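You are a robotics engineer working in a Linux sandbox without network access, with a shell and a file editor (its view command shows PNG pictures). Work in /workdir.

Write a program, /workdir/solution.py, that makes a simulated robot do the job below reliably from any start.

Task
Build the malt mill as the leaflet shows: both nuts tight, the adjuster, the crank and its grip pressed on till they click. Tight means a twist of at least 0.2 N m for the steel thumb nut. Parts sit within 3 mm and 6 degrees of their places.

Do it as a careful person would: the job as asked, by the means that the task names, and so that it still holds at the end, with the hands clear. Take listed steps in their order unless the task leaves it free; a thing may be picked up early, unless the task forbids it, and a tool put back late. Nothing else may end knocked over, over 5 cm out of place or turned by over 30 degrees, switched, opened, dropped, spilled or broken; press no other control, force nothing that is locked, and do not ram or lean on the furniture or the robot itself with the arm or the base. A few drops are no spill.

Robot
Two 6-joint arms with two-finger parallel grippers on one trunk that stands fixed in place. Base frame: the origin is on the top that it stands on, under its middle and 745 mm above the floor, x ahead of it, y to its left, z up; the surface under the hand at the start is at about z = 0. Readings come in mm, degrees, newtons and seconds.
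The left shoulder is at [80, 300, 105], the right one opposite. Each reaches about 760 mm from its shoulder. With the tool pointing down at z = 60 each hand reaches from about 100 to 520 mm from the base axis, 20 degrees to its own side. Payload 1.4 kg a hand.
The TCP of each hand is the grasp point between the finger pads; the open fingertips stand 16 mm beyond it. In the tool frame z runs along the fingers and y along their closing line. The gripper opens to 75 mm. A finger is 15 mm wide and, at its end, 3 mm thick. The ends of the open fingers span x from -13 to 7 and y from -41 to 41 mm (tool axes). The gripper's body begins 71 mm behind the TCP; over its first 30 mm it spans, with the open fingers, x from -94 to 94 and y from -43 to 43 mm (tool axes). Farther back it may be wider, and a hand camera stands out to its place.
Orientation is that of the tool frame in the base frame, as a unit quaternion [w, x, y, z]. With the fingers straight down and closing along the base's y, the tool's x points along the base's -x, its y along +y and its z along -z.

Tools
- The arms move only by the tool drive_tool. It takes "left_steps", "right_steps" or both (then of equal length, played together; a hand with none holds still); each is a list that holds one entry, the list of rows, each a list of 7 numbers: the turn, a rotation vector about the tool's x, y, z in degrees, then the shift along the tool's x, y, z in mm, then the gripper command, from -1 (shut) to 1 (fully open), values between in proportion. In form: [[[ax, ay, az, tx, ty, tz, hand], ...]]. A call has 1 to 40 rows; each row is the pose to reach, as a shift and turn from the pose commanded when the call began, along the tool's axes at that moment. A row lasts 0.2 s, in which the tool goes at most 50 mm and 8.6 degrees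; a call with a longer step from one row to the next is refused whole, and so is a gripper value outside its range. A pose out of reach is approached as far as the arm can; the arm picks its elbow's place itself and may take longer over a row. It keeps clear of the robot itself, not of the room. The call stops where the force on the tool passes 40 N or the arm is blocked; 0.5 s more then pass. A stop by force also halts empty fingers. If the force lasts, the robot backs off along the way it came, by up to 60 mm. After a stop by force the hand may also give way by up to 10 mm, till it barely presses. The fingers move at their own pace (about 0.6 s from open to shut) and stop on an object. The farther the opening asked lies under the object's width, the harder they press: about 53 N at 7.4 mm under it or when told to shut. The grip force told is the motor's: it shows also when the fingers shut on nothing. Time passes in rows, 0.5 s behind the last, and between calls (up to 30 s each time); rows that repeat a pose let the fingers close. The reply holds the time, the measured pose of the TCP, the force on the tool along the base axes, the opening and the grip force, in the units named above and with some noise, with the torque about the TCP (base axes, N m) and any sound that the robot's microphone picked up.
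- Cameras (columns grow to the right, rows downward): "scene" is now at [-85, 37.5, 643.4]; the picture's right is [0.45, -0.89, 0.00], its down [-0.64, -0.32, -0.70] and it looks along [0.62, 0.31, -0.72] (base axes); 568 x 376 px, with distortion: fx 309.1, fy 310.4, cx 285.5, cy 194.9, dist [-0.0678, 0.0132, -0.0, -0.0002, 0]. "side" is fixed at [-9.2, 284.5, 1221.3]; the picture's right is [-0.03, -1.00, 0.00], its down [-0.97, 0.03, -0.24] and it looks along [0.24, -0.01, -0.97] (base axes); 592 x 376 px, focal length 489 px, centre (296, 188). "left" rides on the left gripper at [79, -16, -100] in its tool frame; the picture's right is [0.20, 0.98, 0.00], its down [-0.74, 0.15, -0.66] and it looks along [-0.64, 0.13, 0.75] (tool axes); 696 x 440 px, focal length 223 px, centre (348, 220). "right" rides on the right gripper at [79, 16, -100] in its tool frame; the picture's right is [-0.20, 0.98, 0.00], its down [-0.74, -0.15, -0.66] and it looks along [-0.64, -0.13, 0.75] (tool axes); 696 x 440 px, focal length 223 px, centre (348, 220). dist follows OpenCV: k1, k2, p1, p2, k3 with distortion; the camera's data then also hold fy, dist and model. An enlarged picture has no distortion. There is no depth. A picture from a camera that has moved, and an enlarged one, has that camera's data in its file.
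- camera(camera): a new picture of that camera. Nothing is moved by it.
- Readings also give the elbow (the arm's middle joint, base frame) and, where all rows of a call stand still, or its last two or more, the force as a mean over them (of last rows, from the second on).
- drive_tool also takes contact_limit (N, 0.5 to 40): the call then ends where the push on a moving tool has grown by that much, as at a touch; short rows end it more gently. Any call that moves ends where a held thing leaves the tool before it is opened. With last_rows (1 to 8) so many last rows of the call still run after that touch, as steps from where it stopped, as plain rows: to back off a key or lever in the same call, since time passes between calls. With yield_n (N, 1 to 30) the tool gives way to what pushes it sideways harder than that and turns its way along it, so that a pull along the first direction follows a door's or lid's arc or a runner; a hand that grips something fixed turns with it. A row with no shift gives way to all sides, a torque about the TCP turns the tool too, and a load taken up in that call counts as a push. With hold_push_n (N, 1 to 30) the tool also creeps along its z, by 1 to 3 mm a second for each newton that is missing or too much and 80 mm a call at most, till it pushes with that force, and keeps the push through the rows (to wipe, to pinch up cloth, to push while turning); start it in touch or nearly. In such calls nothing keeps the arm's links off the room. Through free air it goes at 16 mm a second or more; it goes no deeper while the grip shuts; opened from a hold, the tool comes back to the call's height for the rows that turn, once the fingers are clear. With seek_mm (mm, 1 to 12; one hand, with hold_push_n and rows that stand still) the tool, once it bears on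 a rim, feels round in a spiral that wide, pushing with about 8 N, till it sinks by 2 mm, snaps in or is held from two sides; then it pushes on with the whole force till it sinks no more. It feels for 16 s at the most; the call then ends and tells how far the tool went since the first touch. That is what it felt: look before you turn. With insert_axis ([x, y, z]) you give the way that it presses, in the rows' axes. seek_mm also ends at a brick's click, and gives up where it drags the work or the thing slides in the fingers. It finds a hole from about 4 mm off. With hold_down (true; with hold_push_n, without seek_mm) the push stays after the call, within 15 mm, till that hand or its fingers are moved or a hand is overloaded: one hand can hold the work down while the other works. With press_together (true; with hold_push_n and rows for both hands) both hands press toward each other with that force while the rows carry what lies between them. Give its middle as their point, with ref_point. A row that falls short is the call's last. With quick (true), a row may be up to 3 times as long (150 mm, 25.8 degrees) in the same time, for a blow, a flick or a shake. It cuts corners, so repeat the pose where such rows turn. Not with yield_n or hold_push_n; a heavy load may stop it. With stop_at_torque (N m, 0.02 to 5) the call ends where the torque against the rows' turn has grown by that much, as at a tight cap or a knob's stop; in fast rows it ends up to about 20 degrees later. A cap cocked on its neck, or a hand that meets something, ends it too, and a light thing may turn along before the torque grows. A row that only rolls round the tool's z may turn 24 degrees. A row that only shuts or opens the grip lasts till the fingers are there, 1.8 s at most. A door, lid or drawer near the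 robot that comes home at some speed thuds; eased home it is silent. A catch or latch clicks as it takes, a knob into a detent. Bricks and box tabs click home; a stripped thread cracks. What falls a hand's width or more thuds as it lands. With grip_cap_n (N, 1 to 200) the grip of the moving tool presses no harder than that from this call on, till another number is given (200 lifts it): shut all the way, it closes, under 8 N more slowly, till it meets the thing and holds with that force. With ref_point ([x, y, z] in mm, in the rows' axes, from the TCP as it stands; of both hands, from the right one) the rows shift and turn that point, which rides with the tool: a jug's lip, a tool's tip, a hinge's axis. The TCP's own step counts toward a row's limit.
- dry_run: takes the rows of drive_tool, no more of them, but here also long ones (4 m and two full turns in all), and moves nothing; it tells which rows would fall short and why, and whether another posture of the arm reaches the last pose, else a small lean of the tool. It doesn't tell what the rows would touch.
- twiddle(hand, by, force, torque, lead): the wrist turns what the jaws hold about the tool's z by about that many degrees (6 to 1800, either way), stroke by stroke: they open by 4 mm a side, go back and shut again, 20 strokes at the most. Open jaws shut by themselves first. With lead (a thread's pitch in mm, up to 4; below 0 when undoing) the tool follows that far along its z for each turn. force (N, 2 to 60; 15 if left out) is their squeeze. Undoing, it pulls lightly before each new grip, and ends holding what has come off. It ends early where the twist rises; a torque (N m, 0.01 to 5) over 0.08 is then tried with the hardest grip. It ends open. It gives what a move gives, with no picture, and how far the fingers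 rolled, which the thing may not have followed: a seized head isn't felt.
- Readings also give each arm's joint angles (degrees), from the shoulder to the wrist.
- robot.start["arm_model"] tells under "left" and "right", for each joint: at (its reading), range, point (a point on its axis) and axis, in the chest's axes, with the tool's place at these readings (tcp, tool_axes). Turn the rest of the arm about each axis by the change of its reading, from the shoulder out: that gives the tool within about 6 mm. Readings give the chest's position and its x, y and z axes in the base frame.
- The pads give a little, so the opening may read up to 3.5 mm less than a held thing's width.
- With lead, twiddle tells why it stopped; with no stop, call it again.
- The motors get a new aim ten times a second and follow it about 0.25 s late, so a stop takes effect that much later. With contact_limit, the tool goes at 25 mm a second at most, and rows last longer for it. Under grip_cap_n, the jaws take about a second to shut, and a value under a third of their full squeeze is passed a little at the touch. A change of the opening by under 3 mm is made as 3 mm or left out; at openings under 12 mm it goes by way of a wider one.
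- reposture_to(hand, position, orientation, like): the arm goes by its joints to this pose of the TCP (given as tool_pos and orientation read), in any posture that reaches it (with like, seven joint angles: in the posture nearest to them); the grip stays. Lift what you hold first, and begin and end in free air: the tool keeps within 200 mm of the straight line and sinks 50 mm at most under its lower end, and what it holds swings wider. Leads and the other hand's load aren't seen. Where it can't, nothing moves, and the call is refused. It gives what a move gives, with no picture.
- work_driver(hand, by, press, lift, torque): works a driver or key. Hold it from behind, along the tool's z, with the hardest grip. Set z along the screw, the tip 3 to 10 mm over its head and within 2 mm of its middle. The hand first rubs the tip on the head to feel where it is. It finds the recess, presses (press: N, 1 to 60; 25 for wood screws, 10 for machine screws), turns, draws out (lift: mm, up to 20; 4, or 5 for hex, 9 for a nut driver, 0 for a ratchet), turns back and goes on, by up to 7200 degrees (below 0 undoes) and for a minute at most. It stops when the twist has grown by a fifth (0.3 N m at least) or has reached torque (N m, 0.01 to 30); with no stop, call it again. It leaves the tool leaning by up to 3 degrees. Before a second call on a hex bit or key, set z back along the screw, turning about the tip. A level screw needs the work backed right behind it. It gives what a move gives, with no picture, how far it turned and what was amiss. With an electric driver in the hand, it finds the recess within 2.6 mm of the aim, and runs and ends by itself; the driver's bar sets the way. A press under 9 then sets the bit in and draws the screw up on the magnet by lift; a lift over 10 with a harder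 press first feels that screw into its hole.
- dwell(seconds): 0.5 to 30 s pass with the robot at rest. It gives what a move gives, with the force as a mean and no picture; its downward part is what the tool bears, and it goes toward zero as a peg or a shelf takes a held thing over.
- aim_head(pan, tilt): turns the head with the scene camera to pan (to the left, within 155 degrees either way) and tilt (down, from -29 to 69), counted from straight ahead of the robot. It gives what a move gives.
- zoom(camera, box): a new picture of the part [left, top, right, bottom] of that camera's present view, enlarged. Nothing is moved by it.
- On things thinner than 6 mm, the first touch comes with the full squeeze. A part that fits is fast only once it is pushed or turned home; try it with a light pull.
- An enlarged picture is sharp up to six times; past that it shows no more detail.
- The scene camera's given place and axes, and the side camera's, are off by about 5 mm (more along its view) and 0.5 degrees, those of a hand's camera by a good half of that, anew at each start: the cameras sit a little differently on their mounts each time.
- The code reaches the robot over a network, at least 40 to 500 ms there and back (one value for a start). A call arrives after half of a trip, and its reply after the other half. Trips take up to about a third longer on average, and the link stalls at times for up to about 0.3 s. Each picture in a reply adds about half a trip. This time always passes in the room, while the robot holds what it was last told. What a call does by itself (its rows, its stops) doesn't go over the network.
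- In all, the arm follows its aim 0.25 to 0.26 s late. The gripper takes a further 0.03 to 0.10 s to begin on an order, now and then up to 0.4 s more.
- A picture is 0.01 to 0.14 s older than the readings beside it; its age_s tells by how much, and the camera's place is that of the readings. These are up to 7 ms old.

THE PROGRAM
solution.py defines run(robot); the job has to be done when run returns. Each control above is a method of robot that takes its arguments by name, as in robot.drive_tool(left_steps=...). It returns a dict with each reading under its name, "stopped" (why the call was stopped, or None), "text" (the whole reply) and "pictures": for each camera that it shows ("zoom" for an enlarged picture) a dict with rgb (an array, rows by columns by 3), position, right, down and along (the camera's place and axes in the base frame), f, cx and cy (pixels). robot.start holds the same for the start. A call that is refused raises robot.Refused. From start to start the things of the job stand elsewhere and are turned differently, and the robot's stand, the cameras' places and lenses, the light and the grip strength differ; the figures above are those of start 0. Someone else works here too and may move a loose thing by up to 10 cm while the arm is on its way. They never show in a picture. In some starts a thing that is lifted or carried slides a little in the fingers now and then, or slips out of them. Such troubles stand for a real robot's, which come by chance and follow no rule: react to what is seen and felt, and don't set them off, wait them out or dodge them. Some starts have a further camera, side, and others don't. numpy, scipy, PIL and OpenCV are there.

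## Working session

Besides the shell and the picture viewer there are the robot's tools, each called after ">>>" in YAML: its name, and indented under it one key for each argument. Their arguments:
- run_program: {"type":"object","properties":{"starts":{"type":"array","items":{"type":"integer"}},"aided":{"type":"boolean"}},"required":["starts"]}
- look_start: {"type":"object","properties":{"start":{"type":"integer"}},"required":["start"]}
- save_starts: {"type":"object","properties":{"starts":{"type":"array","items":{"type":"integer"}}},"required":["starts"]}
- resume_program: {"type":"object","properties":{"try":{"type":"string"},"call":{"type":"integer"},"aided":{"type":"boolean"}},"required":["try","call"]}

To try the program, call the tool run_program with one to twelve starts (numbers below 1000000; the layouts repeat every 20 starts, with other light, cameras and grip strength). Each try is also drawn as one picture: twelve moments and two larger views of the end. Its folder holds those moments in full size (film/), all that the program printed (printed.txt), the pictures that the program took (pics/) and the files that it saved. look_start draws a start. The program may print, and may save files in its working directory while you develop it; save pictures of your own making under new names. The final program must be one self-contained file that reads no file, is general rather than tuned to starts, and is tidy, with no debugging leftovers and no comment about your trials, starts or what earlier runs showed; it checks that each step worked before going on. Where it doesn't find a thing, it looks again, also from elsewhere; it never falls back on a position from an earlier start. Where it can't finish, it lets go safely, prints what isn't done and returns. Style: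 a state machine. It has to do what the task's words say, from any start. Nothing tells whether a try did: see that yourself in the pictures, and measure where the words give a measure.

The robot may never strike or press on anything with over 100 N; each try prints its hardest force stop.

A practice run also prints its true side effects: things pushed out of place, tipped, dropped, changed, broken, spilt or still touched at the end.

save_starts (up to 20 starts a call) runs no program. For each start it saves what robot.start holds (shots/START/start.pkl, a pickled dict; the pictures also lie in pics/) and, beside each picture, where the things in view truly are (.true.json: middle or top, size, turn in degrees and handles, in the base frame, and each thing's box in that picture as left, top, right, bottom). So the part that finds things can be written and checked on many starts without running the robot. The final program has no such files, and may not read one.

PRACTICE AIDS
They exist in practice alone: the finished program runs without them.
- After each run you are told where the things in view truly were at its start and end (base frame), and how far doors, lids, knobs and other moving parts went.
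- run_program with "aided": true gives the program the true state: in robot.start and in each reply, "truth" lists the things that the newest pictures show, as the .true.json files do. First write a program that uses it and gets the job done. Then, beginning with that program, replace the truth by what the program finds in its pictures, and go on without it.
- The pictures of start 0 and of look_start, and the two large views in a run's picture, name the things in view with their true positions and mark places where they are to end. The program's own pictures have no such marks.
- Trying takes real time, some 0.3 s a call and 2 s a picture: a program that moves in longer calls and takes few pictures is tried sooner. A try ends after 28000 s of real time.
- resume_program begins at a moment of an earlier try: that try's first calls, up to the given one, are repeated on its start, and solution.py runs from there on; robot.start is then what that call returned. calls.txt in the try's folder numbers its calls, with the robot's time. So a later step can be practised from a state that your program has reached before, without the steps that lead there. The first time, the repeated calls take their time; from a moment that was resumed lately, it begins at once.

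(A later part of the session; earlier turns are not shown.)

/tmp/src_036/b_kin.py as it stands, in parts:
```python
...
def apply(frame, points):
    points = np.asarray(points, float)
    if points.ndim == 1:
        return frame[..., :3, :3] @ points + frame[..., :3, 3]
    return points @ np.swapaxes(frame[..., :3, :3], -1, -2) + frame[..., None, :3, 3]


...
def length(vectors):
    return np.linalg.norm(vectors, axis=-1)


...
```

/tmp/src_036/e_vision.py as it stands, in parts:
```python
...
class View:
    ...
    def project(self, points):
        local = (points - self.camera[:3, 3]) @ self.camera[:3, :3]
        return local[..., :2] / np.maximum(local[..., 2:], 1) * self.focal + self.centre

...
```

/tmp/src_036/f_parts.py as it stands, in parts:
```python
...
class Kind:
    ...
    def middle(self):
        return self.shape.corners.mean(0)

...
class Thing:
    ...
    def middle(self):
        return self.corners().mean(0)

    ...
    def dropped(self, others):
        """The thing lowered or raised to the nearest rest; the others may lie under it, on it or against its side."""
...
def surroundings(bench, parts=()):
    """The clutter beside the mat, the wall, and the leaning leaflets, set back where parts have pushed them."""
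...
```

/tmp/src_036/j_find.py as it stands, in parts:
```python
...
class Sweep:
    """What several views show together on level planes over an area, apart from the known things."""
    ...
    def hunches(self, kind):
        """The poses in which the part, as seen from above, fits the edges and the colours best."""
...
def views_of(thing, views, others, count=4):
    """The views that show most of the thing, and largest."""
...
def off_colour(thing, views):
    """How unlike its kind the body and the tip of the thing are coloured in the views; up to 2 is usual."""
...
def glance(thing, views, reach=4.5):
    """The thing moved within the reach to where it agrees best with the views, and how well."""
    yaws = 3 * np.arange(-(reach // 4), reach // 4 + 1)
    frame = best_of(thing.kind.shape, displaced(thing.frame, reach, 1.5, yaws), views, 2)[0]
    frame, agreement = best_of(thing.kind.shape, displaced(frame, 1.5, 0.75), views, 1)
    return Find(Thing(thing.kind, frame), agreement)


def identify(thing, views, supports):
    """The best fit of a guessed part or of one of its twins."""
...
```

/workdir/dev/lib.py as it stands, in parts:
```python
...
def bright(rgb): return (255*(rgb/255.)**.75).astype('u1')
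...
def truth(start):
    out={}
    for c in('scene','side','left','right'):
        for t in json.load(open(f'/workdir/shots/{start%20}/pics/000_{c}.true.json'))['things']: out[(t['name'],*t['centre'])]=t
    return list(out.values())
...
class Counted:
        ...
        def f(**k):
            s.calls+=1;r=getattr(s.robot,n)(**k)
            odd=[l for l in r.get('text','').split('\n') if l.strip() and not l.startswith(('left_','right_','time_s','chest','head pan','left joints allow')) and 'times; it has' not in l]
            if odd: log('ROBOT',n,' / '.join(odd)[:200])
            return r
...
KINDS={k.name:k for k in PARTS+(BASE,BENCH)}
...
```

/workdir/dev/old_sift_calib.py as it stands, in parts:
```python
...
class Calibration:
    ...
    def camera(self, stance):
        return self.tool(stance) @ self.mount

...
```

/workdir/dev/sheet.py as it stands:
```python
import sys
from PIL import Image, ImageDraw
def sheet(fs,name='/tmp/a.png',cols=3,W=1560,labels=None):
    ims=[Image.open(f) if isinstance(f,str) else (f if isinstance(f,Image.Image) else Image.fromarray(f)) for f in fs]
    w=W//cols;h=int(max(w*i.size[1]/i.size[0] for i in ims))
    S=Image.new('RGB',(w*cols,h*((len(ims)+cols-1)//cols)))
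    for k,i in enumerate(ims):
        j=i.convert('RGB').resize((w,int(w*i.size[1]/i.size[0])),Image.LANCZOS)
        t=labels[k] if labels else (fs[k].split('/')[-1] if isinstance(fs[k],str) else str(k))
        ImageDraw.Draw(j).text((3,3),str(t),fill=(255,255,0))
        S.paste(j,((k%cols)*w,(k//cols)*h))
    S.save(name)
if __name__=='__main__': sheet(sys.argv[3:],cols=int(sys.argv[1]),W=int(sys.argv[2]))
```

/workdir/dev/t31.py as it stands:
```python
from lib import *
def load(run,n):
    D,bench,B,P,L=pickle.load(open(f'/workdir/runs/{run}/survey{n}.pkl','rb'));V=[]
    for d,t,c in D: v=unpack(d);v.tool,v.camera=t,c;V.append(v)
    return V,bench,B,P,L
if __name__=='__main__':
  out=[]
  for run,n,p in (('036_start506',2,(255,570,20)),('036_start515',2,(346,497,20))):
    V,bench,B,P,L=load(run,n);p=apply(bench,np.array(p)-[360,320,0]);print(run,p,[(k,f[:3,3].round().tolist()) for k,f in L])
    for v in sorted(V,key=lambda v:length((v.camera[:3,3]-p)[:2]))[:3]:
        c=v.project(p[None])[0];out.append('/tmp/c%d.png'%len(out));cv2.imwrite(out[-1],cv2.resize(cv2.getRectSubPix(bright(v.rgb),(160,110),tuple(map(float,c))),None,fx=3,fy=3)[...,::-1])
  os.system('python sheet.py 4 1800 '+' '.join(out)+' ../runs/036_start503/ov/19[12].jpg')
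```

```bash
cd /workdir; ls runs/036_start506/*.pkl runs/036_start515/*.pkl; grep -nE "TROUBLE|found|missing|DONE|study|gauge bush" runs/036_start506/log.txt | cut -c1-210 | tail -70 | head -60; cat dev/lib.py
```

```text
runs/036_start506/survey1.pkl
runs/036_start506/survey10.pkl
runs/036_start506/survey11.pkl
runs/036_start506/survey12.pkl
runs/036_start506/survey13.pkl
runs/036_start506/survey14.pkl
runs/036_start506/survey15.pkl
runs/036_start506/survey16.pkl
runs/036_start506/survey17.pkl
runs/036_start506/survey18.pkl
runs/036_start506/survey19.pkl
runs/036_start506/survey2.pkl
runs/036_start506/survey20.pkl
runs/036_start506/survey21.pkl
runs/036_start506/survey22.pkl
runs/036_start506/survey23.pkl
runs/036_start506/survey3.pkl
runs/036_start506/survey4.pkl
runs/036_start506/survey5.pkl
runs/036_start506/survey6.pkl
runs/036_start506/survey7.pkl
runs/036_start506/survey8.pkl
runs/036_start506/survey9.pkl
runs/036_start515/survey1.pkl
runs/036_start515/survey2.pkl
runs/036_start515/survey3.pkl
runs/036_start515/survey4.pkl
runs/036_start515/survey5.pkl
598:found [('bush', np.float64(0.77), [356.0, 372.0, 38.0])] @1575
599:study bush bush 0.51 [-20.9 -2.2 178.6 -19.6 -0.9 -3.5] #392 #393 @1580
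600:missing ['bush'] @1580
602:found [('bush', np.float64(0.61), [528.0, 82.0, 10.0])] @1617
603:study bush bush 0.42 [ -3.9 -4.5 12.1  0.7 -18.5 -2. ] #394 #395 @1622
604:found [('bush', np.float64(0.57), [533.0, 109.0, 8.0])] @1622
605:study bush bush 0.27 [ 4.1 -0.5 -0.5 -3.3 -16.  0.1] #396 #397 @1627
606:found [('bush', np.float64(0.53), [348.0, 395.0, 39.0])] @1627
607:study bush bush 0.28 [ -0.2 -7.5  2.  2.3 -14.2  0. ] #398 #399 @1632
608:missing ['bush'] @1632
610:found [('bush', np.float64(0.63), [344.0, 335.0, 43.0])] @1669
611:study bush bush 0.59 [ -6.7 -10.5 -1.3 12.3  9.9 -4.1] #400 #401 @1674
612:found [('bush', np.float64(0.53), [534.0, 90.0, 5.0])] @1674
613:study bush bush 0.21 [ 1.4 0.4 0.3 -1.1 11.9 -0.6] #402 #403 @1679
614:found [('bush', np.float64(0.61), [534.0, 118.0, 8.0])] @1679
615:study bush bush 0.30 [17.8 0.3 4.3 -1.4 -8.1 1.3] #404 #405 @1684
616:missing ['bush'] @1684
618:found [('bush', np.float64(0.55), [348.0, 267.0, 38.0])] @1721
619:study bush bush 0.40 [-26.2 -21.8 -12.7  0.8 19.7 -4.4] #406 #407 @1726
620:found [('bush', np.float64(0.48), [356.0, 341.0, 36.0])] @1726
621:study bush bush 0.38 [ 15.4 -1.6  8.1 -2.5 -15.1  3. ] #408 #409 @1731
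622:found [('bush', np.float64(0.65), [270.0, 386.0, 36.0])] @1731
623:study bush bush -0.24 [-19.4 11.5 -4.8  0.9  2.1  9.4] #410 #411 @1736
624:missing ['bush'] @1736
626:study bush bush 0.32 [ -2.2 -24.8 -4.  3.6 -1.6  6.2] #412 #413 @1741
627:TROUBLE 9 INSPECT Trouble('the bush is gone from its place')  @1741
634:gauge bush 0.25 [ 0.4 0.1 -0. -1.6 -1.7 31.9] #418 @1750
636:gauge bush 0.10 [-0.  0. -0.  1.2 0.  0.8] #421 @1753
638:gauge bush 0.07 [-0.5 0.1 -0.  1.4 2.1 0.2] #424 @1756
640:found [('bush', np.float64(0.65), [357.0, 272.0, 39.0]), ('bush', np.float64(0.63), [357.0, 254.0, 39.0])] @1767
641:study bush bush 0.30 [ -4.9 -16.8 -0.6  1.7 10.7 -4.4] #425 #426 @1772
643:study bush bush 0.27 [ 21.9 -10.1  3.7 -5.  -2.  2. ] #427 #428 @1777
644:found [('bush', np.float64(0.63), [355.0, 343.0, 39.0]), ('bush', np.float64(0.6), [355.0, 360.0, 38.0])] @1777
645:study bush bush 0.41 [-3.3 21.7 2.4 1.6 -5.5 -4.3] #429 #430 @1782
646:study bush bush 0.41 [ 13.9 -17.6 -170.4 -13.7  1.1  -4.9] #431 #432 @1787
647:found [('bush', np.float64(0.66), [357.0, 269.0, 36.0]), ('bush', np.float64(0.64), [260.0, 370.0, 41.0])] @1787
648:study bush bush 0.29 [ 12.7 -4.7 -0.1 -13.7 -6.6 16.8] #433 #434 @1792
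649:study bush bush 0.31 [ 14.  10.5 -172.7 -16.6  3.1  -1.4] #435 #436 @1797
650:missing ['bush', 'bush'] @1797
652:found [('nut', np.float64(1.23), [404.0, 115.0, 20.0]), ('nut', np.float64(1.18), [242.0, 64.0, 20.0]), ('crank', np.float64(1.01), [364.0, 85.0, 47.0]), ('adjuster', np.float64(0.97), [279.0, 148.0, 20.0])
653:study crank crank 0.97 [-1.2 1.2 -0.2 -0.8 -1. -0.7] #437 #438 @1839
655:study grip grip 1.01 [ -2.5 -15.8 -0.  0.5 -0.1  0.5] #439 #440 @1844
656:study bush bush 0.26 [ 85.1  41.1 -105.4 -19.4  -4.8  -4.6] #441 #442 @1849
657:study bush bush 0.32 [-61.7 57.6 85.8 -13.  -3.8 -7.1] #443 #444 @1854
658:found [('bush', np.float64(0.64), [358.0, 326.0, 38.0]), ('bush', np.float64(0.57), [359.0, 296.0, 34.0])] @1854
659:study bush bush 0.43 [ 4.7  5.1 -10.3  1.8 22.  -2.5] #445 #446 @1859
660:study bush bush 0.44 [ 21.4  2. -176.1 -25.9  27.7  4.6] #447 #448 @1864
661:found [('bush', np.float64(0.7), [524.0, -124.0, 11.0]), ('bush', np.float64(0.59), [531.0, 68.0, 8.0])] @1864
662:study bush bush 0.28 [-3.2 -0.8 -3.4 11. -8. -2.8] #449 #450 @1869
663:study bush bush 0.37 [ -7.3 -12.2  2.4  1.4  9.4  0.1] #451 #452 @1874
664:missing ['bush', 'bush'] @1874
666:found [('bush', np.float64(0.57), [200.0, 707.0, 9.0]), ('bush', np.float64(0.53), [361.0, 382.0, 39.0])] @1911
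667:study bush bush 0.84 [ -9.8  4.9 -90.5 -6.9 -8.5  1.4] #453 #454 @1916
668:study bush bush 0.51 [ -14.   0.5 -179.2 -32.2 -17.4  0.5] #455 #456 @1921
669:found [('bush', np.float64(0.59), [355.0, 357.0, 39.0])] @1921
670:study bush bush 0.47 [ -4.  -6.4 179.2 15.2 -8.2 -0.4] #457 #458 @1926
671:found [('bush', np.float64(0.83), [270.0, 373.0, 36.0])] @1926
672:study bush bush -0.24 [ 4.8 -1.6 -8.6 0.9 11.2 10.3] #459 #460 @1931
673:missing ['bush'] @1931
675:found [('bush', np.float64(0.45), [261.0, 399.0, 36.0])] @1968
import re,glob,os,sys,pickle,time,json,traceback
for _f in sorted(glob.glob('/workdir/src/*.py')): exec(compile(open(_f).read(),_f,'exec'))
np.set_printoptions(precision=2,suppress=True,linewidth=190)
cv2.setNumThreads(1)
sys.path.insert(0,'/workdir/dev')
from sheet import sheet
def bright(rgb): return (255*(rgb/255.)**.75).astype('u1')
def overlay(v,items,zoom=1,crop=None,spacing=1.5):
    im=cv2.resize(bright(v.rgb),None,fx=zoom,fy=zoom,interpolation=cv2.INTER_CUBIC);allp=[]
    for k,it in enumerate(items):
        sh,fr=(it.kind.shape,it.frame) if hasattr(it,'kind') else it
        _,px,_=v.outline(sh,fr,spacing);px=(px+.5)*zoom-.5;allp.append(px)
        for p in px: cv2.circle(im,tuple(map(int,np.round(p*8))),4,[(0,255,255),(255,0,255),(0,255,0),(255,255,0)][k%4],-1,cv2.LINE_AA,3)
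    if crop and sum(map(len,allp)):
        p=np.concatenate(allp);c=(p.min(0)+p.max(0))/2;h=max((np.ptp(p,axis=0)/[1.4,1]).max()/2*crop,20)
        im=cv2.getRectSubPix(im,(int(2.8*h),int(2*h)),tuple(map(float,c)))
    return im
def truth(start):
    out={}
    for c in('scene','side','left','right'):
        for t in json.load(open(f'/workdir/shots/{start%20}/pics/000_{c}.true.json'))['things']: out[(t['name'],*t['centre'])]=t
    return list(out.values())
def pack(v): return dict(rgb=v.rgb,f=v.focal,cx=v.centre[0]+.5,cy=v.centre[1]+.5,joints=v.stance.joints,torques=v.stance.torques,opening=v.opening)
def unpack(d): return View(d,Stance(d['joints'],d['torques']),d['opening'])
def survey_data(s,run='012'):
    f=f'/workdir/runs/{run}_start{s}/views.pkl';cd,B=pickle.load(open(f.replace('views','cal'),'rb'));c=Calibration(**cd)
    return [unpack(d).place(c) for d in pickle.load(open(f,'rb'))],c,B
STARTS=(0,22,3,45,66,8,29,12,57,38)
NAMES={'bronze bush':BUSH,'short idler roller':SHORT_ROLLER,'white thrust ring':RING,'black spacer tube':TUBE,'red end plate':PLATE,'steel thumb nut':NUT,'yellow gap adjuster':ADJUSTER,'green crank':CRANK,'wooden crank grip':GRIP}
def kind_of(name): return LONG_ROLLER if name.startswith('long') else NAMES.get(name)
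def true_parts(s,bench):
    T=[(kind_of(t['name']),np.array(t['centre']),t['tilt']) for t in truth(s) if kind_of(t['name'])]
    T+={2:[(RING,np.array([301,711,5.]),0)],9:[(RING,np.array([292,698,11.]),90)],12:[(BUSH,np.array([129,335,8.]),0)],15:[(BUSH,np.array([211,358,20.]),0)],16:[(BUSH,np.array([226,643,20.]),0),(BUSH,np.array([271,674,20.]),0)]}.get(s%20,[])
    return [(k,apply(bench,c-[310 if s%20==12 else 360,320,0]),t) for k,c,t in T]
def truth_things(T,bench_true=None,move=np.eye(4),flip=1):
    out=[]
    for t in T:
        k=kind_of(t['name'])
        if not k: continue
        tilt=t['tilt']
        if k is CRANK: R=turn(2,t['yaw']+180*(flip>0))@turn(0,-tilt)
        elif k is PLATE: R=turn(2,t['yaw'])
        else: R=turn(2,t['yaw']+90*flip)@turn(1,tilt)
        out.append(Thing(k,move@shift(t['centre'])@R@shift(-k.shape.corners.mean(0))))
    return out
def describe(tool): return 'tilt%d/%d z%d'%(angle_between(-tool[:3,2],UP)*np.sign(tool[2,0]+1e-6),heading(tool[:3,0]),tool[2,3])
LOG=dict(n=0,robot=None)
def log(*a,views=(),things=()):
    f=lambda x:('%.2f'%x if isinstance(x,(float,np.floating)) else np.array2string(np.asarray(x),precision=1,separator=' ').replace('  ',' ') if isinstance(x,(list,np.ndarray)) else str(x))
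    r=LOG['robot'];tag=''
    if r is not None:
        for v in views:
            LOG['n']+=1;tag+=' #%d'%LOG['n'];os.makedirs('ov',exist_ok=True)
            cv2.imwrite('ov/%03d.jpg'%LOG['n'],overlay(v,things,spacing=2)[...,::-1])
            pickle.dump((pack(v),v.tool,v.camera,[(t.kind.name,t.frame) for t in things],[(t.kind.name,t.frame) for t in v.blockers]),open('ov/%03d.pkl'%LOG['n'],'wb'))
    open('log.txt','a').write(' '.join(map(f,a))+tag+(' @%d'%r.calls if r else '')+'\n')
class Counted:
    def __init__(s,robot,calls=0): s.robot,s.calls,s.start,s.Refused=robot,calls,robot.start,robot.Refused;LOG['robot']=s
    def __getattr__(s,n):
        def f(**k):
            s.calls+=1;r=getattr(s.robot,n)(**k)
            odd=[l for l in r.get('text','').split('\n') if l.strip() and not l.startswith(('left_','right_','time_s','chest','head pan','left joints allow')) and 'times; it has' not in l]
            if odd: log('ROBOT',n,' / '.join(odd)[:200])
            return r
        return f
KINDS={k.name:k for k in PARTS+(BASE,BENCH)}
def save_state(obj,robot,tag):
    class P(pickle.Pickler):
        def persistent_id(s,o):
            if o is robot: return 'robot'
            if isinstance(o,Kind) and KINDS.get(o.name) is o: return 'K'+o.name
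            if isinstance(o,Step): return "S%d"%LEAFLET.index(o)
            if isinstance(o,dict) and 'pictures' in o: return {k:v for k,v in o.items() if k!='pictures'}
    os.makedirs('states',exist_ok=True);P(open('states/%d.pkl'%robot.calls,'wb')).dump(obj);log('STATE',tag)
def load_state(path,robot):
    class U(pickle.Unpickler):
        def persistent_load(s,i): return i if isinstance(i,dict) else robot if i=='robot' else KINDS[i[1:]] if i[0]=='K' else LEAFLET[int(i[1:])]
    return U(open(path,'rb')).load()
def load_ov(run,n):
    d,tool,cam,T,Bl=pickle.load(open('/workdir/runs/%s/ov/%03d.pkl'%(run,n),'rb'));v=unpack(d);v.tool,v.camera=tool,cam
    v.blockers=[Thing(KINDS[k],f) for k,f in Bl if k in KINDS];return v,[Thing(KINDS.get(k,BASE),f) for k,f in T]

SURVEYS={int(f.split('start')[1].split('/')[0]):f for f in sorted(glob.glob('/workdir/runs/*/survey1.pkl'))}
def survey_of(s):
    if s not in SURVEYS:
        V,c,B=survey_data(s);bench=refine(BENCH.shape,B@BENCH_FROM_BASE,V[12:],[.01,.01,.5,3,3,.01],(4,2.5,1.5,1,.6)).frame;return V[12:],bench,B
    D,bench,B,_,_=pickle.load(open(SURVEYS[s],'rb'));V=[]
    for d,t,c in D: v=unpack(d);v.tool,v.camera=t,c;V.append(v)
    return V,bench,B
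```

```bash
cd /workdir; grep -nE "TROUBLE|found|missing|DONE" runs/036_start506/log.txt | cut -c1-170 | head -40; echo; grep -nE "TROUBLE|found|missing|DONE" runs/036_start515/log.txt | cut -c1-190 | head -50; cd dev; cat > t32.py <<'E'
from t31 import *
out=[]
for run,n,p in (('036_start506',3,(259,570,20)),('036_start506',8,(259,570,20)),('036_start515',3,(346,497,20)),('036_start515',4,(346,497,20))):
    V,bench,B,P,L=load(run,n);p=apply(bench,np.array(p)-[360,320,0]);print(run,len(V),p,[(k,f[:3,3].round().tolist()) for k,f in L])
    for v in sorted(V,key=lambda v:length((v.camera[:3,3]-p)[:2]))[:3]:
        c=v.project(p[None])[0];out.append('/tmp/c%d.png'%len(out));cv2.imwrite(out[-1],cv2.resize(cv2.getRectSubPix(bright(v.rgb),(160,110),tuple(map(float,c))),None,fx=3,fy=3)[...,::-1])
os.system('python sheet.py 3 1300 '+' '.join(out))
E
python t32.py
```

```text
3:found [('ring', np.float64(1.18), [326.0, 513.0, 17.0]), ('nut', np.float64(1.15), [242.0, 64.0, 21.0]), ('nut', np.float64(1.13), [404.0, 114.0, 20.0]), ('bush', np.fl
16:found [('bush', np.float64(0.67), [528.0, -23.0, 13.0])] @109
18:found [('bush', np.float64(0.89), [200.0, 708.0, 10.0])] @114
20:missing [] @119
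47:DONE 0 bush 0.70 409.50 @157
73:DONE 1 bush 0.88 486.40 @195
104:DONE 2 long roller 0.02 584.60 @237
135:DONE 3 short roller 0.50 687.50 @286
181:DONE 4 ring 0.97 843.50 @349
213:DONE 5 ring 0.91 928.20 @388
251:DONE 6 tube -0.14 1046.90 @435
287:DONE 7 tube -0.68 1157.90 @479
301:TROUBLE 8 INSERT Trouble('stopped in row 9 (left hand): the held thing left the tool; the commanded pose is now the measured one')  @501
307:found [('end plate', np.float64(1.23), [453.0, 313.0, 27.0])] @519
309:missing [] @524
341:DONE 8 end plate 0.12 1333.90 @570
358:TROUBLE 9 INSERT Trouble('the seat of the bush is not where it was')  @593
377:TROUBLE 9 INSERT Trouble('the part cannot be left there as it is held')  @622
400:TROUBLE 9 INSERT Trouble('the seat of the bush is not where it was')  @657
408:found [('nut', np.float64(1.19), [242.0, 64.0, 19.0]), ('nut', np.float64(1.15), [404.0, 115.0, 20.0]), ('adjuster', np.float64(0.98), [279.0, 148.0, 20.0]), ('crank'
415:found [('bush', np.float64(0.53), [529.0, 4.0, 10.0]), ('bush', np.float64(0.5), [523.0, 59.0, 13.0])] @728
419:found [('bush', np.float64(0.96), [200.0, 707.0, 11.0]), ('bush', np.float64(0.57), [339.0, 336.0, 47.0])] @738
421:missing ['bush'] @743
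423:found [('bush', np.float64(0.61), [393.0, 852.0, 8.0])] @782
425:found [('bush', np.float64(0.54), [360.0, 275.0, 38.0])] @787
427:found [('bush', np.float64(0.71), [324.0, 239.0, 40.0])] @792
429:missing ['bush'] @797
431:found [('bush', np.float64(0.81), [358.0, 343.0, 38.0])] @834
433:missing [] @839
436:TROUBLE 9 INSPECT Trouble('the bush is gone from its place')  @844
458:found [('bush', np.float64(0.51), [357.0, 328.0, 31.0])] @886
460:found [('bush', np.float64(0.58), [358.0, 284.0, 34.0])] @891
462:found [('bush', np.float64(0.62), [358.0, 262.0, 35.0])] @896
464:missing ['bush'] @901
466:found [('nut', np.float64(1.17), [242.0, 64.0, 20.0]), ('nut', np.float64(1.15), [405.0, 114.0, 19.0]), ('crank', np.float64(1.01), [364.0, 85.0, 45.0]), ('adjuster',
472:found [('bush', np.float64(0.59), [270.0, 386.0, 40.0]), ('bush', np.float64(0.55), [528.0, 64.0, 8.0])] @958
475:found [('bush', np.float64(0.59), [529.0, 90.0, 11.0]), ('bush', np.float64(0.55), [524.0, 832.0, 8.0])] @968
478:missing ['bush', 'bush'] @978
480:found [('bush', np.float64(0.57), [526.0, 623.0, 10.0]), ('bush', np.float64(0.51), [544.0, 339.0, 8.0])] @1015
483:found [('bush', np.float64(0.7), [564.0, 478.0, 8.0]), ('bush', np.float64(0.5), [532.0, 67.0, 11.0])] @1025

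3:found [('ring', np.float64(1.2), [247.0, 556.0, 17.0]), ('ring', np.float64(1.18), [327.0, 628.0, 18.0]), ('nut', np.float64(1.07), [284.0, 44.0, 22.0]), ('bush', np.float64(1.05), [261.0,
17:missing [] @98
47:DONE 0 bush 0.87 276.10 @137
75:DONE 1 bush 1.38 348.70 @174
106:DONE 2 long roller 0.55 423.80 @217
134:DONE 3 short roller 0.18 503.20 @258
166:DONE 4 ring 0.02 572.80 @300
200:DONE 5 ring 0.58 650.20 @343
236:DONE 6 tube -0.49 750.90 @387
275:DONE 7 tube -0.27 851.70 @433
309:DONE 8 end plate 0.24 923.40 @479
326:TROUBLE 9 INSERT Trouble('the seat of the bush is not where it was')  @501
349:TROUBLE 9 INSERT Trouble('the seat of the bush is not where it was')  @539
372:TROUBLE 9 INSERT Trouble('the seat of the bush is not where it was')  @575
380:found [('nut', np.float64(1.1), [408.0, 168.0, 22.0]), ('nut', np.float64(1.1), [284.0, 45.0, 21.0]), ('bush', np.float64(1.01), [201.0, 357.0, 20.0]), ('bush', np.float64(0.96), [272.0,
388:missing [] @640
405:TROUBLE 9 INSERT Trouble('the seat of the bush is not where it was')  @661
428:TROUBLE 9 INSERT Trouble('the seat of the bush is not where it was')  @698
452:TROUBLE 9 INSERT Trouble('the seat of the bush is not where it was')  @734
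460:found [('nut', np.float64(1.09), [407.0, 168.0, 22.0]), ('nut', np.float64(1.09), [284.0, 44.0, 21.0]), ('bush', np.float64(1.06), [272.0, 561.0, 22.0]), ('crank', np.float64(0.9), [362.
469:found [('bush', np.float64(0.48), [525.0, -65.0, 10.0])] @804
471:found [('bush', np.float64(0.57), [523.0, 300.0, 12.0])] @809
473:missing ['bush'] @814
475:found [('bush', np.float64(0.45), [358.0, 268.0, 37.0])] @854
477:found [('bush', np.float64(0.52), [521.0, 207.0, 7.0])] @859
480:found [('bush', np.float64(0.72), [517.0, 223.0, 20.0])] @864
483:missing ['bush'] @869
486:TROUBLE 9 INSPECT Trouble('the bush is gone from its place')  @874
492:found [('bush', np.float64(0.93), [336.0, 497.0, 22.0]), ('bush', np.float64(0.84), [258.0, 465.0, 21.0])] @891
495:missing [] @901
512:TROUBLE 9 INSERT Trouble('the seat of the bush is not where it was')  @924
535:TROUBLE 9 INSERT Trouble('the seat of the bush is not where it was')  @961
537:STATE DONE t=2010 cpu=0 @967
036_start506 18 [249.2  574.26  19.92] []
036_start506 18 [249.33 574.32  19.81] [('nut', [242.0, 64.0, 12.0]), ('nut', [404.0, 113.0, 8.0]), ('crank', [363.0, 135.0, 15.0]), ('adjuster', [278.0, 148.0, 11.0]), ('grip', [196.0, 126.0, 23.0])]
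036_start515 18 [336.51 497.44  20.07] []
036_start515 18 [336.2  497.67  20.06] [('nut', [407.0, 168.0, 15.0]), ('nut', [283.0, 44.0, 11.0]), ('bush', [272.0, 561.0, 14.0]), ('crank', [361.0, 131.0, 14.0]), ('adjuster', [323.0, 113.0, 13.0]), ('grip', [477.0, 191.0, 24.0])]
```

View /tmp/a.png

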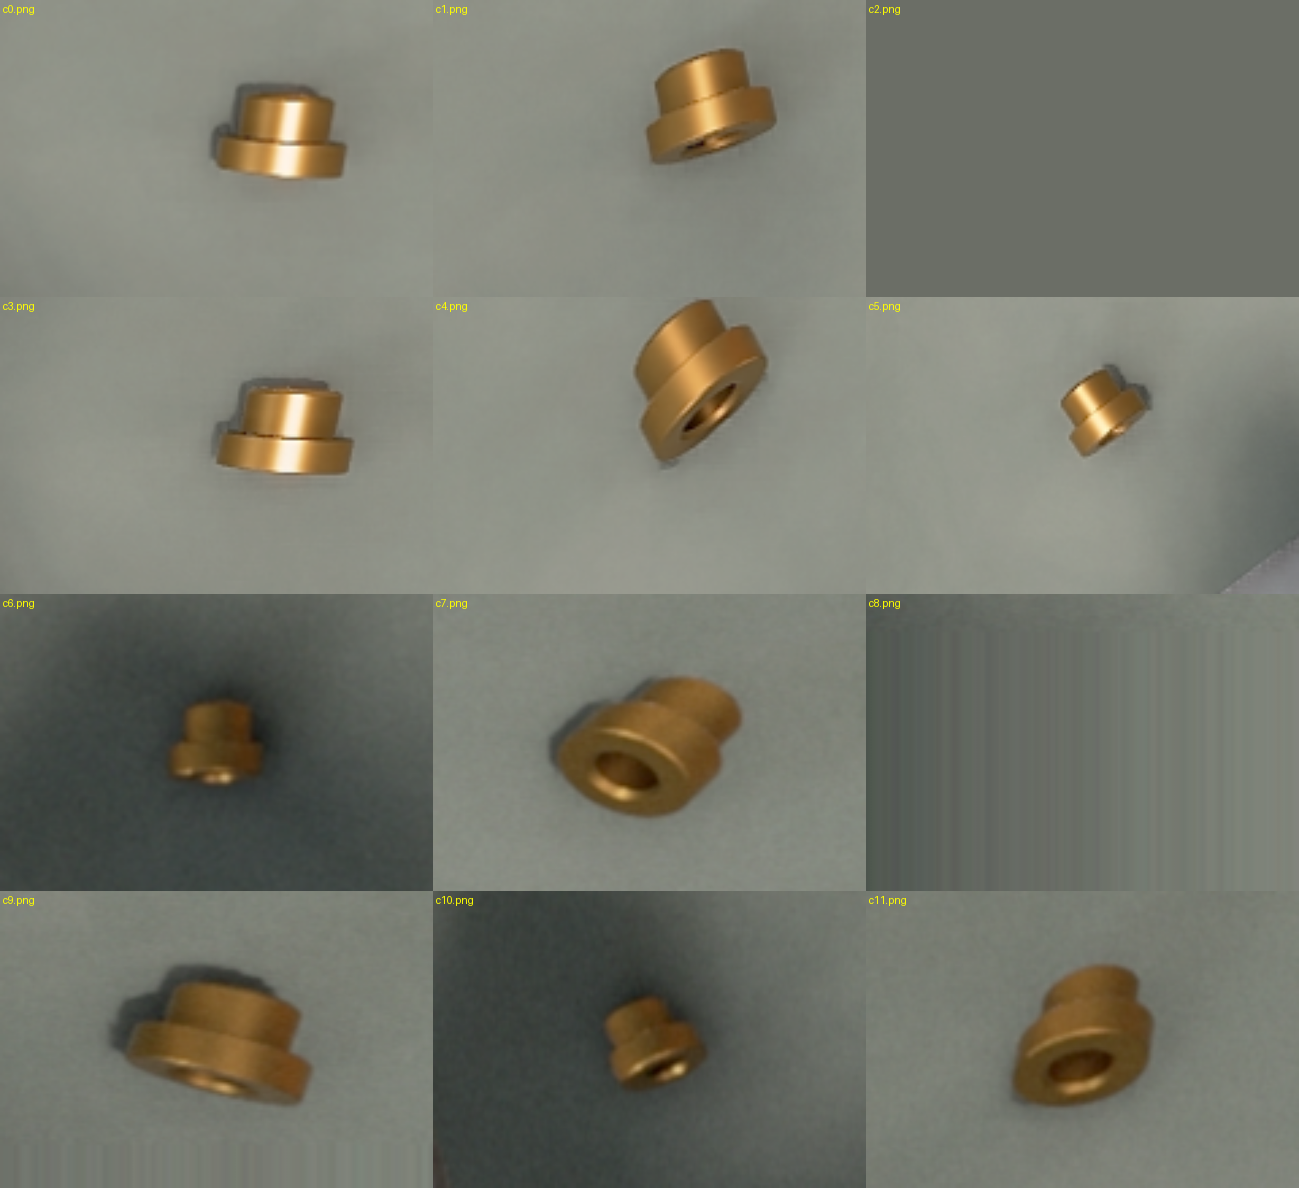

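```bash
cd /workdir; sed -n 1,149p src/f_parts.py
```

```text
# ---------------------------------------------------------------- the things of the job

MAT_TOP, MILL_FLOOR = 12.0, 29.6
ROLLER_X, ROD_X, ROD_TOP, CRANK_ARM = 16.5, 60.0, 123.2, 100.0
PLATE_SEAT, CRANK_SEAT, CRANK_PIN = np.array([[0, 0, 93], [ROLLER_X, 0, 118], [CRANK_ARM, 0, 32]])


@dataclass
class Band:
    """A stretch where the fingers can hold a part. It runs along z of its frame, and they close along y."""
    width: float
    low: float
    high: float
    frame: np.ndarray = field(default_factory=lambda: np.eye(4))


@dataclass(eq=False)
class Kind:
    """A sort of thing. A part's frame lies under its middle as it sits in the mill, with z up."""
    name: str
    shape: Shape
    colour: tuple = ()
    bands: tuple = ()
    lies: tuple = ((0, 0),)  # the turns about x and y in which it can come to rest
    weight: float = 0.1
    centre: tuple = (0, 0, 8)
    is_round: bool = True
    reversible: bool = False
    stages: tuple = ((0, 0), (0, 90))  # the turns in which it may be put down on the way
    tip: tuple = ()  # the z from which on it has another colour, and that colour
    crown: tuple = (8.5, 0, 16)  # where a fingertip can press on it

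    @cached_property
    def middle(self):
        return self.shape.corners.mean(0)

    @property
    def is_small(self):
        return self.shape.size < 45

    def resting(self, turns):
        """The pose in which it rests with these turns, with its middle over the origin."""
        frame = turn(1, turns[1]) @ turn(0, turns[0])
        points = apply(frame, self.shape.edges(np.zeros(3), 2)[0])
        return shift([*-(points.min(0) + points.max(0))[:2] / 2, -points[:, 2].min()]) @ frame


@dataclass(eq=False)
class Thing:
    kind: Kind
    frame: np.ndarray

    @property
    def is_block(self):
        return self.kind.name == "block"

    def corners(self):
        return apply(self.frame, self.kind.shape.corners)

    def middle(self):
        return self.corners().mean(0)

    def surround(self, margin):
        """Points around the thing, a margin away, and within it."""
        out = self.kind.shape.corners - self.kind.middle
        return apply(self.frame, self.kind.middle + np.r_[out + margin * np.sign(out), out / 2])

    def skin(self):
        return apply(self.frame, self.kind.shape.skin)

    def overlaps(self, other):
        """Whether it takes the room of a part, or lies deeper in a fixture than a poorly seen height explains."""
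        if not self.is_near(other, 0):
            return False
        depth = -min(np.quantile(a.distance(b.skin()), 0.1) for a, b in ((self, other), (other, self)))
        return depth > 4.5 or other.kind in PARTS and (depth > 1.5 or length(self.middle() - other.middle()) < 12)

    def resembles(self, other):
        return (self.kind is other.kind and length(self.middle() - other.middle()) < 8
                and angle_between(self.frame[:3, 2], other.frame[:3, 2]) < 25)

    def is_near(self, other, reach):
        mine, others = self.corners(), other.corners()
        return np.all(mine.min(0) < others.max(0) + reach) and np.all(others.min(0) < mine.max(0) + reach)

    def gap(self, others):
        """How far the thing is from touching the table or any of the others; negative inside them."""
        skin = self.skin()
        return min([skin[:, 2].min()] + [other.distance(skin).min() for other in others
                                         if not other.is_block and self.is_near(other, 20)])

    def dropped(self, others):
        """The thing lowered or raised to the nearest rest; the others may lie under it, on it or against its side."""
        rests = []
        for supports in (others, [other for other in others if other.kind not in PARTS], []):
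            thing = replace(self, frame=shift(14 * UP) @ self.frame)
            for _ in range(4):
                thing.frame = shift(-np.clip(thing.gap(supports), -4, 40) * UP) @ thing.frame
            rests += [thing] if not rests or thing.gap(others) > -4 else []
        return min(rests, key=lambda rest: abs(rest.frame - self.frame)[2, 3])

    def distance(self, points):
        return self.kind.shape.distance(apply(inverse(self.frame), points))


def roller(name, top, tip):
    shape = Shape().lathe([(4, 0), (5, 1), (5, 16), (15, 16), (16, 17), (16, 91), (15, 92), (5, 92),
                           (5, top - 1), (4, top)])
    shape.flutes = list(apply(spins(40), [[16, 0, 20], [16, 0, 88]]))
    return Kind(name, shape, (122, 122, 114), (Band(32, 17, 91), Band(10, 92, top - 1)), ((0, 0), (0, 90)),
                weight=5.0, centre=(0, 0, 57), stages=((0, 90),), tip=(top - 10, tip), crown=(0, 0, top))


def base_shape():
    shape = Shape().box((0, 0, -20), (199.6, 109.8, 14))
    shape.box((0, 0, -6.5), (155.7, 53.7, 13), [(side * ROLLER_X, 0, 8.2) for side in (-1, 1)])
    for side in (-1, 1):
        shape.lathe([(3.95, 0), (3.95, ROD_TOP - 1), (2.9, ROD_TOP)], (side * ROD_X, 0))
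    return shape


def crank_shape():
    end = CRANK_ARM + 10.6
    shape = Shape().lathe([(10.4, 0), (10.4, 24)], bore=[(5.5, 0), (5.5, 18)])
    shape.box((end / 2, 0, 28), (end, 21.6, 8), axes=(0,)).lathe([(10.8, 24), (10.8, 32)], arc=(90, 270))
    shape.lines += [np.array([(end, -8, z), (end, 8, z)]) for z in (24, 32)]
    return shape.lathe([(3.4, 32), (3.4, 66.6), (2.6, 67.6)], (CRANK_ARM, 0))


def plate_shape():
    holes = [(side * x, 0, radius) for side in (-1, 1) for x, radius in ((ROLLER_X, 8.2), (ROD_X, 4.6))]
    return Shape().box((0, 0, 5), (155.7, 53.7, 9.7), holes)


def turned(profile, bore):
    return Shape().lathe(profile, bore=bore)


ANY_WAY = (0, 0), (0, 90), (0, 180)
BASE = Kind("base", base_shape(), is_round=False)
BUSH = Kind("bush", turned([(7.4, 0), (8, 0.6), (8, 9), (11, 9), (11, 15.65), (10.65, 16)],
                           [(5.2, 0), (5.2, 15), (6.2, 16)]),
            (126, 100, 59), (Band(22, 9, 16), Band(16, 1, 9)), ((0, 0), (0, 72), (0, 180)),
            stages=((0, 0), (0, 90), (0, 105)), crown=(10, 0, 16))
LONG_ROLLER, SHORT_ROLLER = roller("long roller", 145, (75, 120, 82)), roller("short roller", 133, (175, 155, 60))
ROLLERS = LONG_ROLLER, SHORT_ROLLER
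RING = Kind("ring", turned([(11.5, 0), (11.5, 8.5)], [(5.4, 0), (5.4, 8.5)]), (182, 182, 173), (Band(23, 0, 8.5),),
```

```bash
cd /workdir/dev; cat > t33.py <<'E'
from t31 import *
for run,n,p in (('036_start506',3,(259,570,20)),('036_start506',8,(259,570,20)),('036_start515',3,(346,497,20)),('036_start515',4,(346,497,20))):
    V,bench,B,P,L=load(run,n);p=apply(bench,np.array(p)-[360,320,0])
    loose=[Thing(KINDS[k],f) for k,f in L]
    known=[Thing(BASE,B),Thing(BENCH,bench)]+surroundings(bench,loose)+TRUNK+[Thing(KINDS[k],f) for k,f in P]+loose
    area=bench[:3,3]+[[-330,-490,0],[250,530,0]]
    sw=Sweep(V,*area,known,(0,MAT_TOP,26))
    H=sw.hunches(BUSH)
    print(run,n,'top',[(round(float(h.score),2),h.thing.middle().round().tolist()) for h in H[:4]])
    for i,h in enumerate(H):
        if length((h.thing.middle()-p)[:2])<20:
            th=h.thing.dropped(known);vs=views_of(th,V,known)
            print('  ',i,round(h.score,2),h.thing.middle().round(),h.thing.frame[:3,2],len(vs), 'glance %.2f'%glance(th,vs).score,off_colour(th,vs),'id %.2f'%identify(th,vs,known).score)
E
python t33.py
```

```text
036_start506 3 top [(0.64, [196.0, 139.0, 22.0]), (0.61, [242.0, 63.0, 20.0]), (0.58, [200.0, 173.0, 22.0]), (0.57, [404.0, 115.0, 20.0])]
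   11 0.52 [252. 570.  22.] [ 0.14 -0.94  0.31] 2 glance 0.31 (np.float64(2.676151563389511), 0.0) id 0.08
   170 0.36 [248. 565.  34.] [ 0.  0. -1.] 2 glance 0.23 (np.float64(3.3591822527087905), 0.0) id 0.38
   190 0.35 [250. 567.  34.] [0. 0. 1.] 2 glance 0.32 (np.float64(4.310145699850563), 0.0) id 0.41
036_start506 8 top [(0.53, [350.0, 251.0, 36.0]), (0.53, [357.0, 379.0, 10.0]), (0.53, [344.0, 277.0, 10.0]), (0.53, [344.0, 285.0, 10.0])]
   49 0.45 [252. 564.  22.] [ 0.14 -0.94  0.31] 4 glance 0.34 (np.float64(0.9549581362216251), 0.0) id 0.46
   143 0.37 [254. 563.   8.] [0. 0. 1.] 4 glance 0.34 (np.float64(1.162066586326017), 0.0) id 0.45
   205 0.32 [256. 561.   8.] [ 0.  0. -1.] 4 glance 0.26 (np.float64(0.6856160997220627), 0.0) id 0.46
036_start515 3 top [(0.78, [273.0, 560.0, 20.0]), (0.77, [273.0, 560.0, 20.0]), (0.57, [283.0, 44.0, 20.0]), (0.55, [483.0, 185.0, 36.0])]
   124 0.33 [337. 498.  20.] [0. 0. 1.] 2 glance 0.37 (np.float64(2.2491449778872963), 0.0) id 0.69
   240 0.21 [339. 494.   8.] [ 0.  0. -1.] 2 glance 0.27 (np.float64(2.654515274939089), 0.0) id 0.69
036_start515 4 top [(0.53, [319.0, 226.0, 36.0]), (0.52, [327.0, 224.0, 10.0]), (0.5, [342.0, 263.0, 10.0]), (0.5, [317.0, 224.0, 10.0])]
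   112 0.34 [337. 499.  20.] [0. 0. 1.] 3 glance 0.36 (np.float64(2.6762962632951695), 0.0) id 0.87
   213 0.26 [339. 497.  20.] [ 0.  0. -1.] 3 glance 0.30 (np.float64(2.97144929418191), 0.0) id 0.87
```

```bash
cd /workdir/dev; cat > t33.py <<'E'
from t31 import *
print(sorted((t['tilt'],s) for s in range(20) for t in truth(s) if t['name']=='bronze bush' and 5<t['tilt']<175))
for k in ('white thrust ring','steel thumb nut','yellow gap adjuster','wooden crank grip','green crank'): print(k,sorted(round(t['tilt']) for s in range(20) for t in truth(s) if t['name']==k and 5<t['tilt']<175))
BUSH.lies=((0,0),(0,72),(0,90),(0,180))
for run,n,p in (('036_start506',3,(259,570,20)),('036_start506',8,(259,570,20)),('036_start515',3,(346,497,20)),('036_start515',4,(346,497,20))):
    V,bench,B,P,L=load(run,n);p=apply(bench,np.array(p)-[360,320,0])
    loose=[Thing(KINDS[k],f) for k,f in L]
    known=[Thing(BASE,B),Thing(BENCH,bench)]+surroundings(bench,loose)+TRUNK+[Thing(KINDS[k],f) for k,f in P]+loose
    area=bench[:3,3]+[[-330,-490,0],[250,530,0]]
    sw=Sweep(V,*area,known,(0,MAT_TOP,26))
    H=sw.hunches(BUSH)
    print(run,n,'top',[(round(float(h.score),2),h.thing.middle().round().tolist()) for h in H[:4]])
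    for i,h in enumerate(H):
        if length((h.thing.middle()-p)[:2])<20:
            th=h.thing.dropped(known);vs=views_of(th,V,known);f=identify(th,vs,known)
            print('  ',i,round(h.score,2),h.thing.middle().round(),h.thing.frame[:3,2],len(vs), 'glance %.2f'%glance(th,vs).score,off_colour(th,vs),'id %.2f'%f.score,f.thing.frame[:3,2],f.thing.middle())
E
python t33.py; ls ../runs/036_start506; grep -n "down\|PLAN 9" ../runs/036_start506/log.txt | cut -c1-150
```

```text
[(72, 17), (73, 8), (90, 6)]
white thrust ring []
steel thumb nut []
yellow gap adjuster []
wooden crank grip [90, 90, 90, 90, 90, 90, 90, 90, 90, 90, 90, 90, 90, 90, 90, 90, 90, 90, 90, 105]
green crank [90, 90, 90, 90, 90, 90, 90, 90, 90, 90, 90, 90, 90, 90]
036_start506 3 top [(0.66, [196.0, 137.0, 23.0]), (0.64, [196.0, 139.0, 22.0]), (0.61, [242.0, 63.0, 20.0]), (0.58, [338.0, 227.0, 11.0])]
   24 0.52 [252. 570.  22.] [ 0.14 -0.94  0.31] 2 glance 0.31 (np.float64(2.676151563389511), 0.0) id 0.08 [ 0.   -0.96  0.28] [252.51 569.01  15.66]
   107 0.45 [252. 559.  23.] [-0.05  1.    0.  ] 3 glance 0.28 (np.float64(1.0693994906142064), 0.0) id 0.90 [-1.    0.04 -0.01] [252.87 562.9   23.16]
   370 0.36 [248. 565.  34.] [ 0.  0. -1.] 2 glance 0.23 (np.float64(3.3591822527087905), 0.0) id 0.90 [-1.    0.03  0.  ] [252.76 562.94  23.51]
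   390 0.35 [250. 567.  34.] [0. 0. 1.] 2 glance 0.32 (np.float64(4.310145699850563), 0.0) id 0.89 [-1.    0.03  0.01] [252.74 562.94  23.56]
036_start506 8 top [(0.58, [544.0, 139.0, 37.0]), (0.58, [544.0, 121.0, 37.0]), (0.58, [544.0, 157.0, 37.0]), (0.58, [224.0, -159.0, 37.0])]
   99 0.45 [252. 564.  22.] [ 0.14 -0.94  0.31] 4 glance 0.34 (np.float64(0.9549581362216251), 0.0) id 0.87 [-1.    0.03 -0.  ] [252.94 563.19  22.01]
   251 0.39 [254. 559.  23.] [ 0.15 -0.99  0.  ] 4 glance 0.34 (np.float64(1.1781138585665663), 0.0) id 0.88 [-1.    0.03 -0.  ] [252.94 563.15  22.04]
   343 0.37 [254. 563.   8.] [0. 0. 1.] 4 glance 0.34 (np.float64(1.162066586326017), 0.0) id 0.88 [-1.    0.03 -0.01] [252.94 563.15  22.02]
   405 0.32 [256. 561.   8.] [ 0.  0. -1.] 4 glance 0.26 (np.float64(0.6856160997220627), 0.0) id 0.87 [-1.    0.03 -0.  ] [252.94 563.17  22.06]
036_start515 3 top [(0.78, [273.0, 560.0, 20.0]), (0.77, [273.0, 560.0, 20.0]), (0.62, [485.0, 186.0, 37.0]), (0.57, [283.0, 44.0, 20.0])]
   302 0.33 [337. 498.  20.] [0. 0. 1.] 2 glance 0.37 (np.float64(2.2491449778872963), 0.0) id 0.69 [-0.83  0.48  0.29] [336.31 497.16  22.76]
   440 0.21 [339. 494.   8.] [ 0.  0. -1.] 2 glance 0.27 (np.float64(2.654515274939089), 0.0) id 0.69 [-0.83  0.48  0.29] [336.31 497.13  22.69]
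036_start515 4 top [(0.53, [345.0, 383.0, 23.0]), (0.53, [319.0, 226.0, 36.0]), (0.52, [327.0, 224.0, 10.0]), (0.52, [345.0, 263.0, 23.0])]
   256 0.34 [337. 499.  20.] [0. 0. 1.] 3 glance 0.36 (np.float64(2.6762962632951695), 0.0) id 0.87 [-0.83  0.47  0.3 ] [336.35 497.31  22.33]
   413 0.26 [339. 497.  20.] [ 0.  0. -1.] 3 glance 0.30 (np.float64(2.97144929418191), 0.0) id 0.88 [-0.83  0.47  0.3 ] [336.37 497.3   22.3 ]
calls.txt
film
film.png
log.txt
ov
pics
printed.txt
solution.py
states
still.txt
survey1.pkl
survey10.pkl
survey11.pkl
survey12.pkl
survey13.pkl
survey14.pkl
survey15.pkl
survey16.pkl
survey17.pkl
survey18.pkl
survey19.pkl
survey2.pkl
survey20.pkl
survey21.pkl
survey22.pkl
survey23.pkl
survey3.pkl
survey4.pkl
survey5.pkl
survey6.pkl
survey7.pkl
survey8.pkl
survey9.pkl
149:down [ 0.7 -0.8 1.8] -1.40 @305
345:PLAN 9 bush 20.22 22 32 tilt30/-26 z38 tilt29/-41 z163 True (0, 0) @575
361:down [ 1.1 -0.1 3.6] 1.80 @598
368:PLAN 9 bush 19.93 22 32 tilt40/-12 z37 tilt39/-42 z162 True (0, 0) @611
380:down [1.5 0.5 3.8] 1.50 @627
387:PLAN 9 bush 19.93 22 32 tilt40/-18 z37 tilt39/-41 z162 True (0, 0) @640
403:down [0.4 0.3 1.7] 2.10 @662
685:PLAN 9 bush 39.61 22 32 tilt-1/-86 z24 tilt0/120 z36 False (0, 0) @1988
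695:down [-1.  1.6 20.9] 12.40 @2006
```

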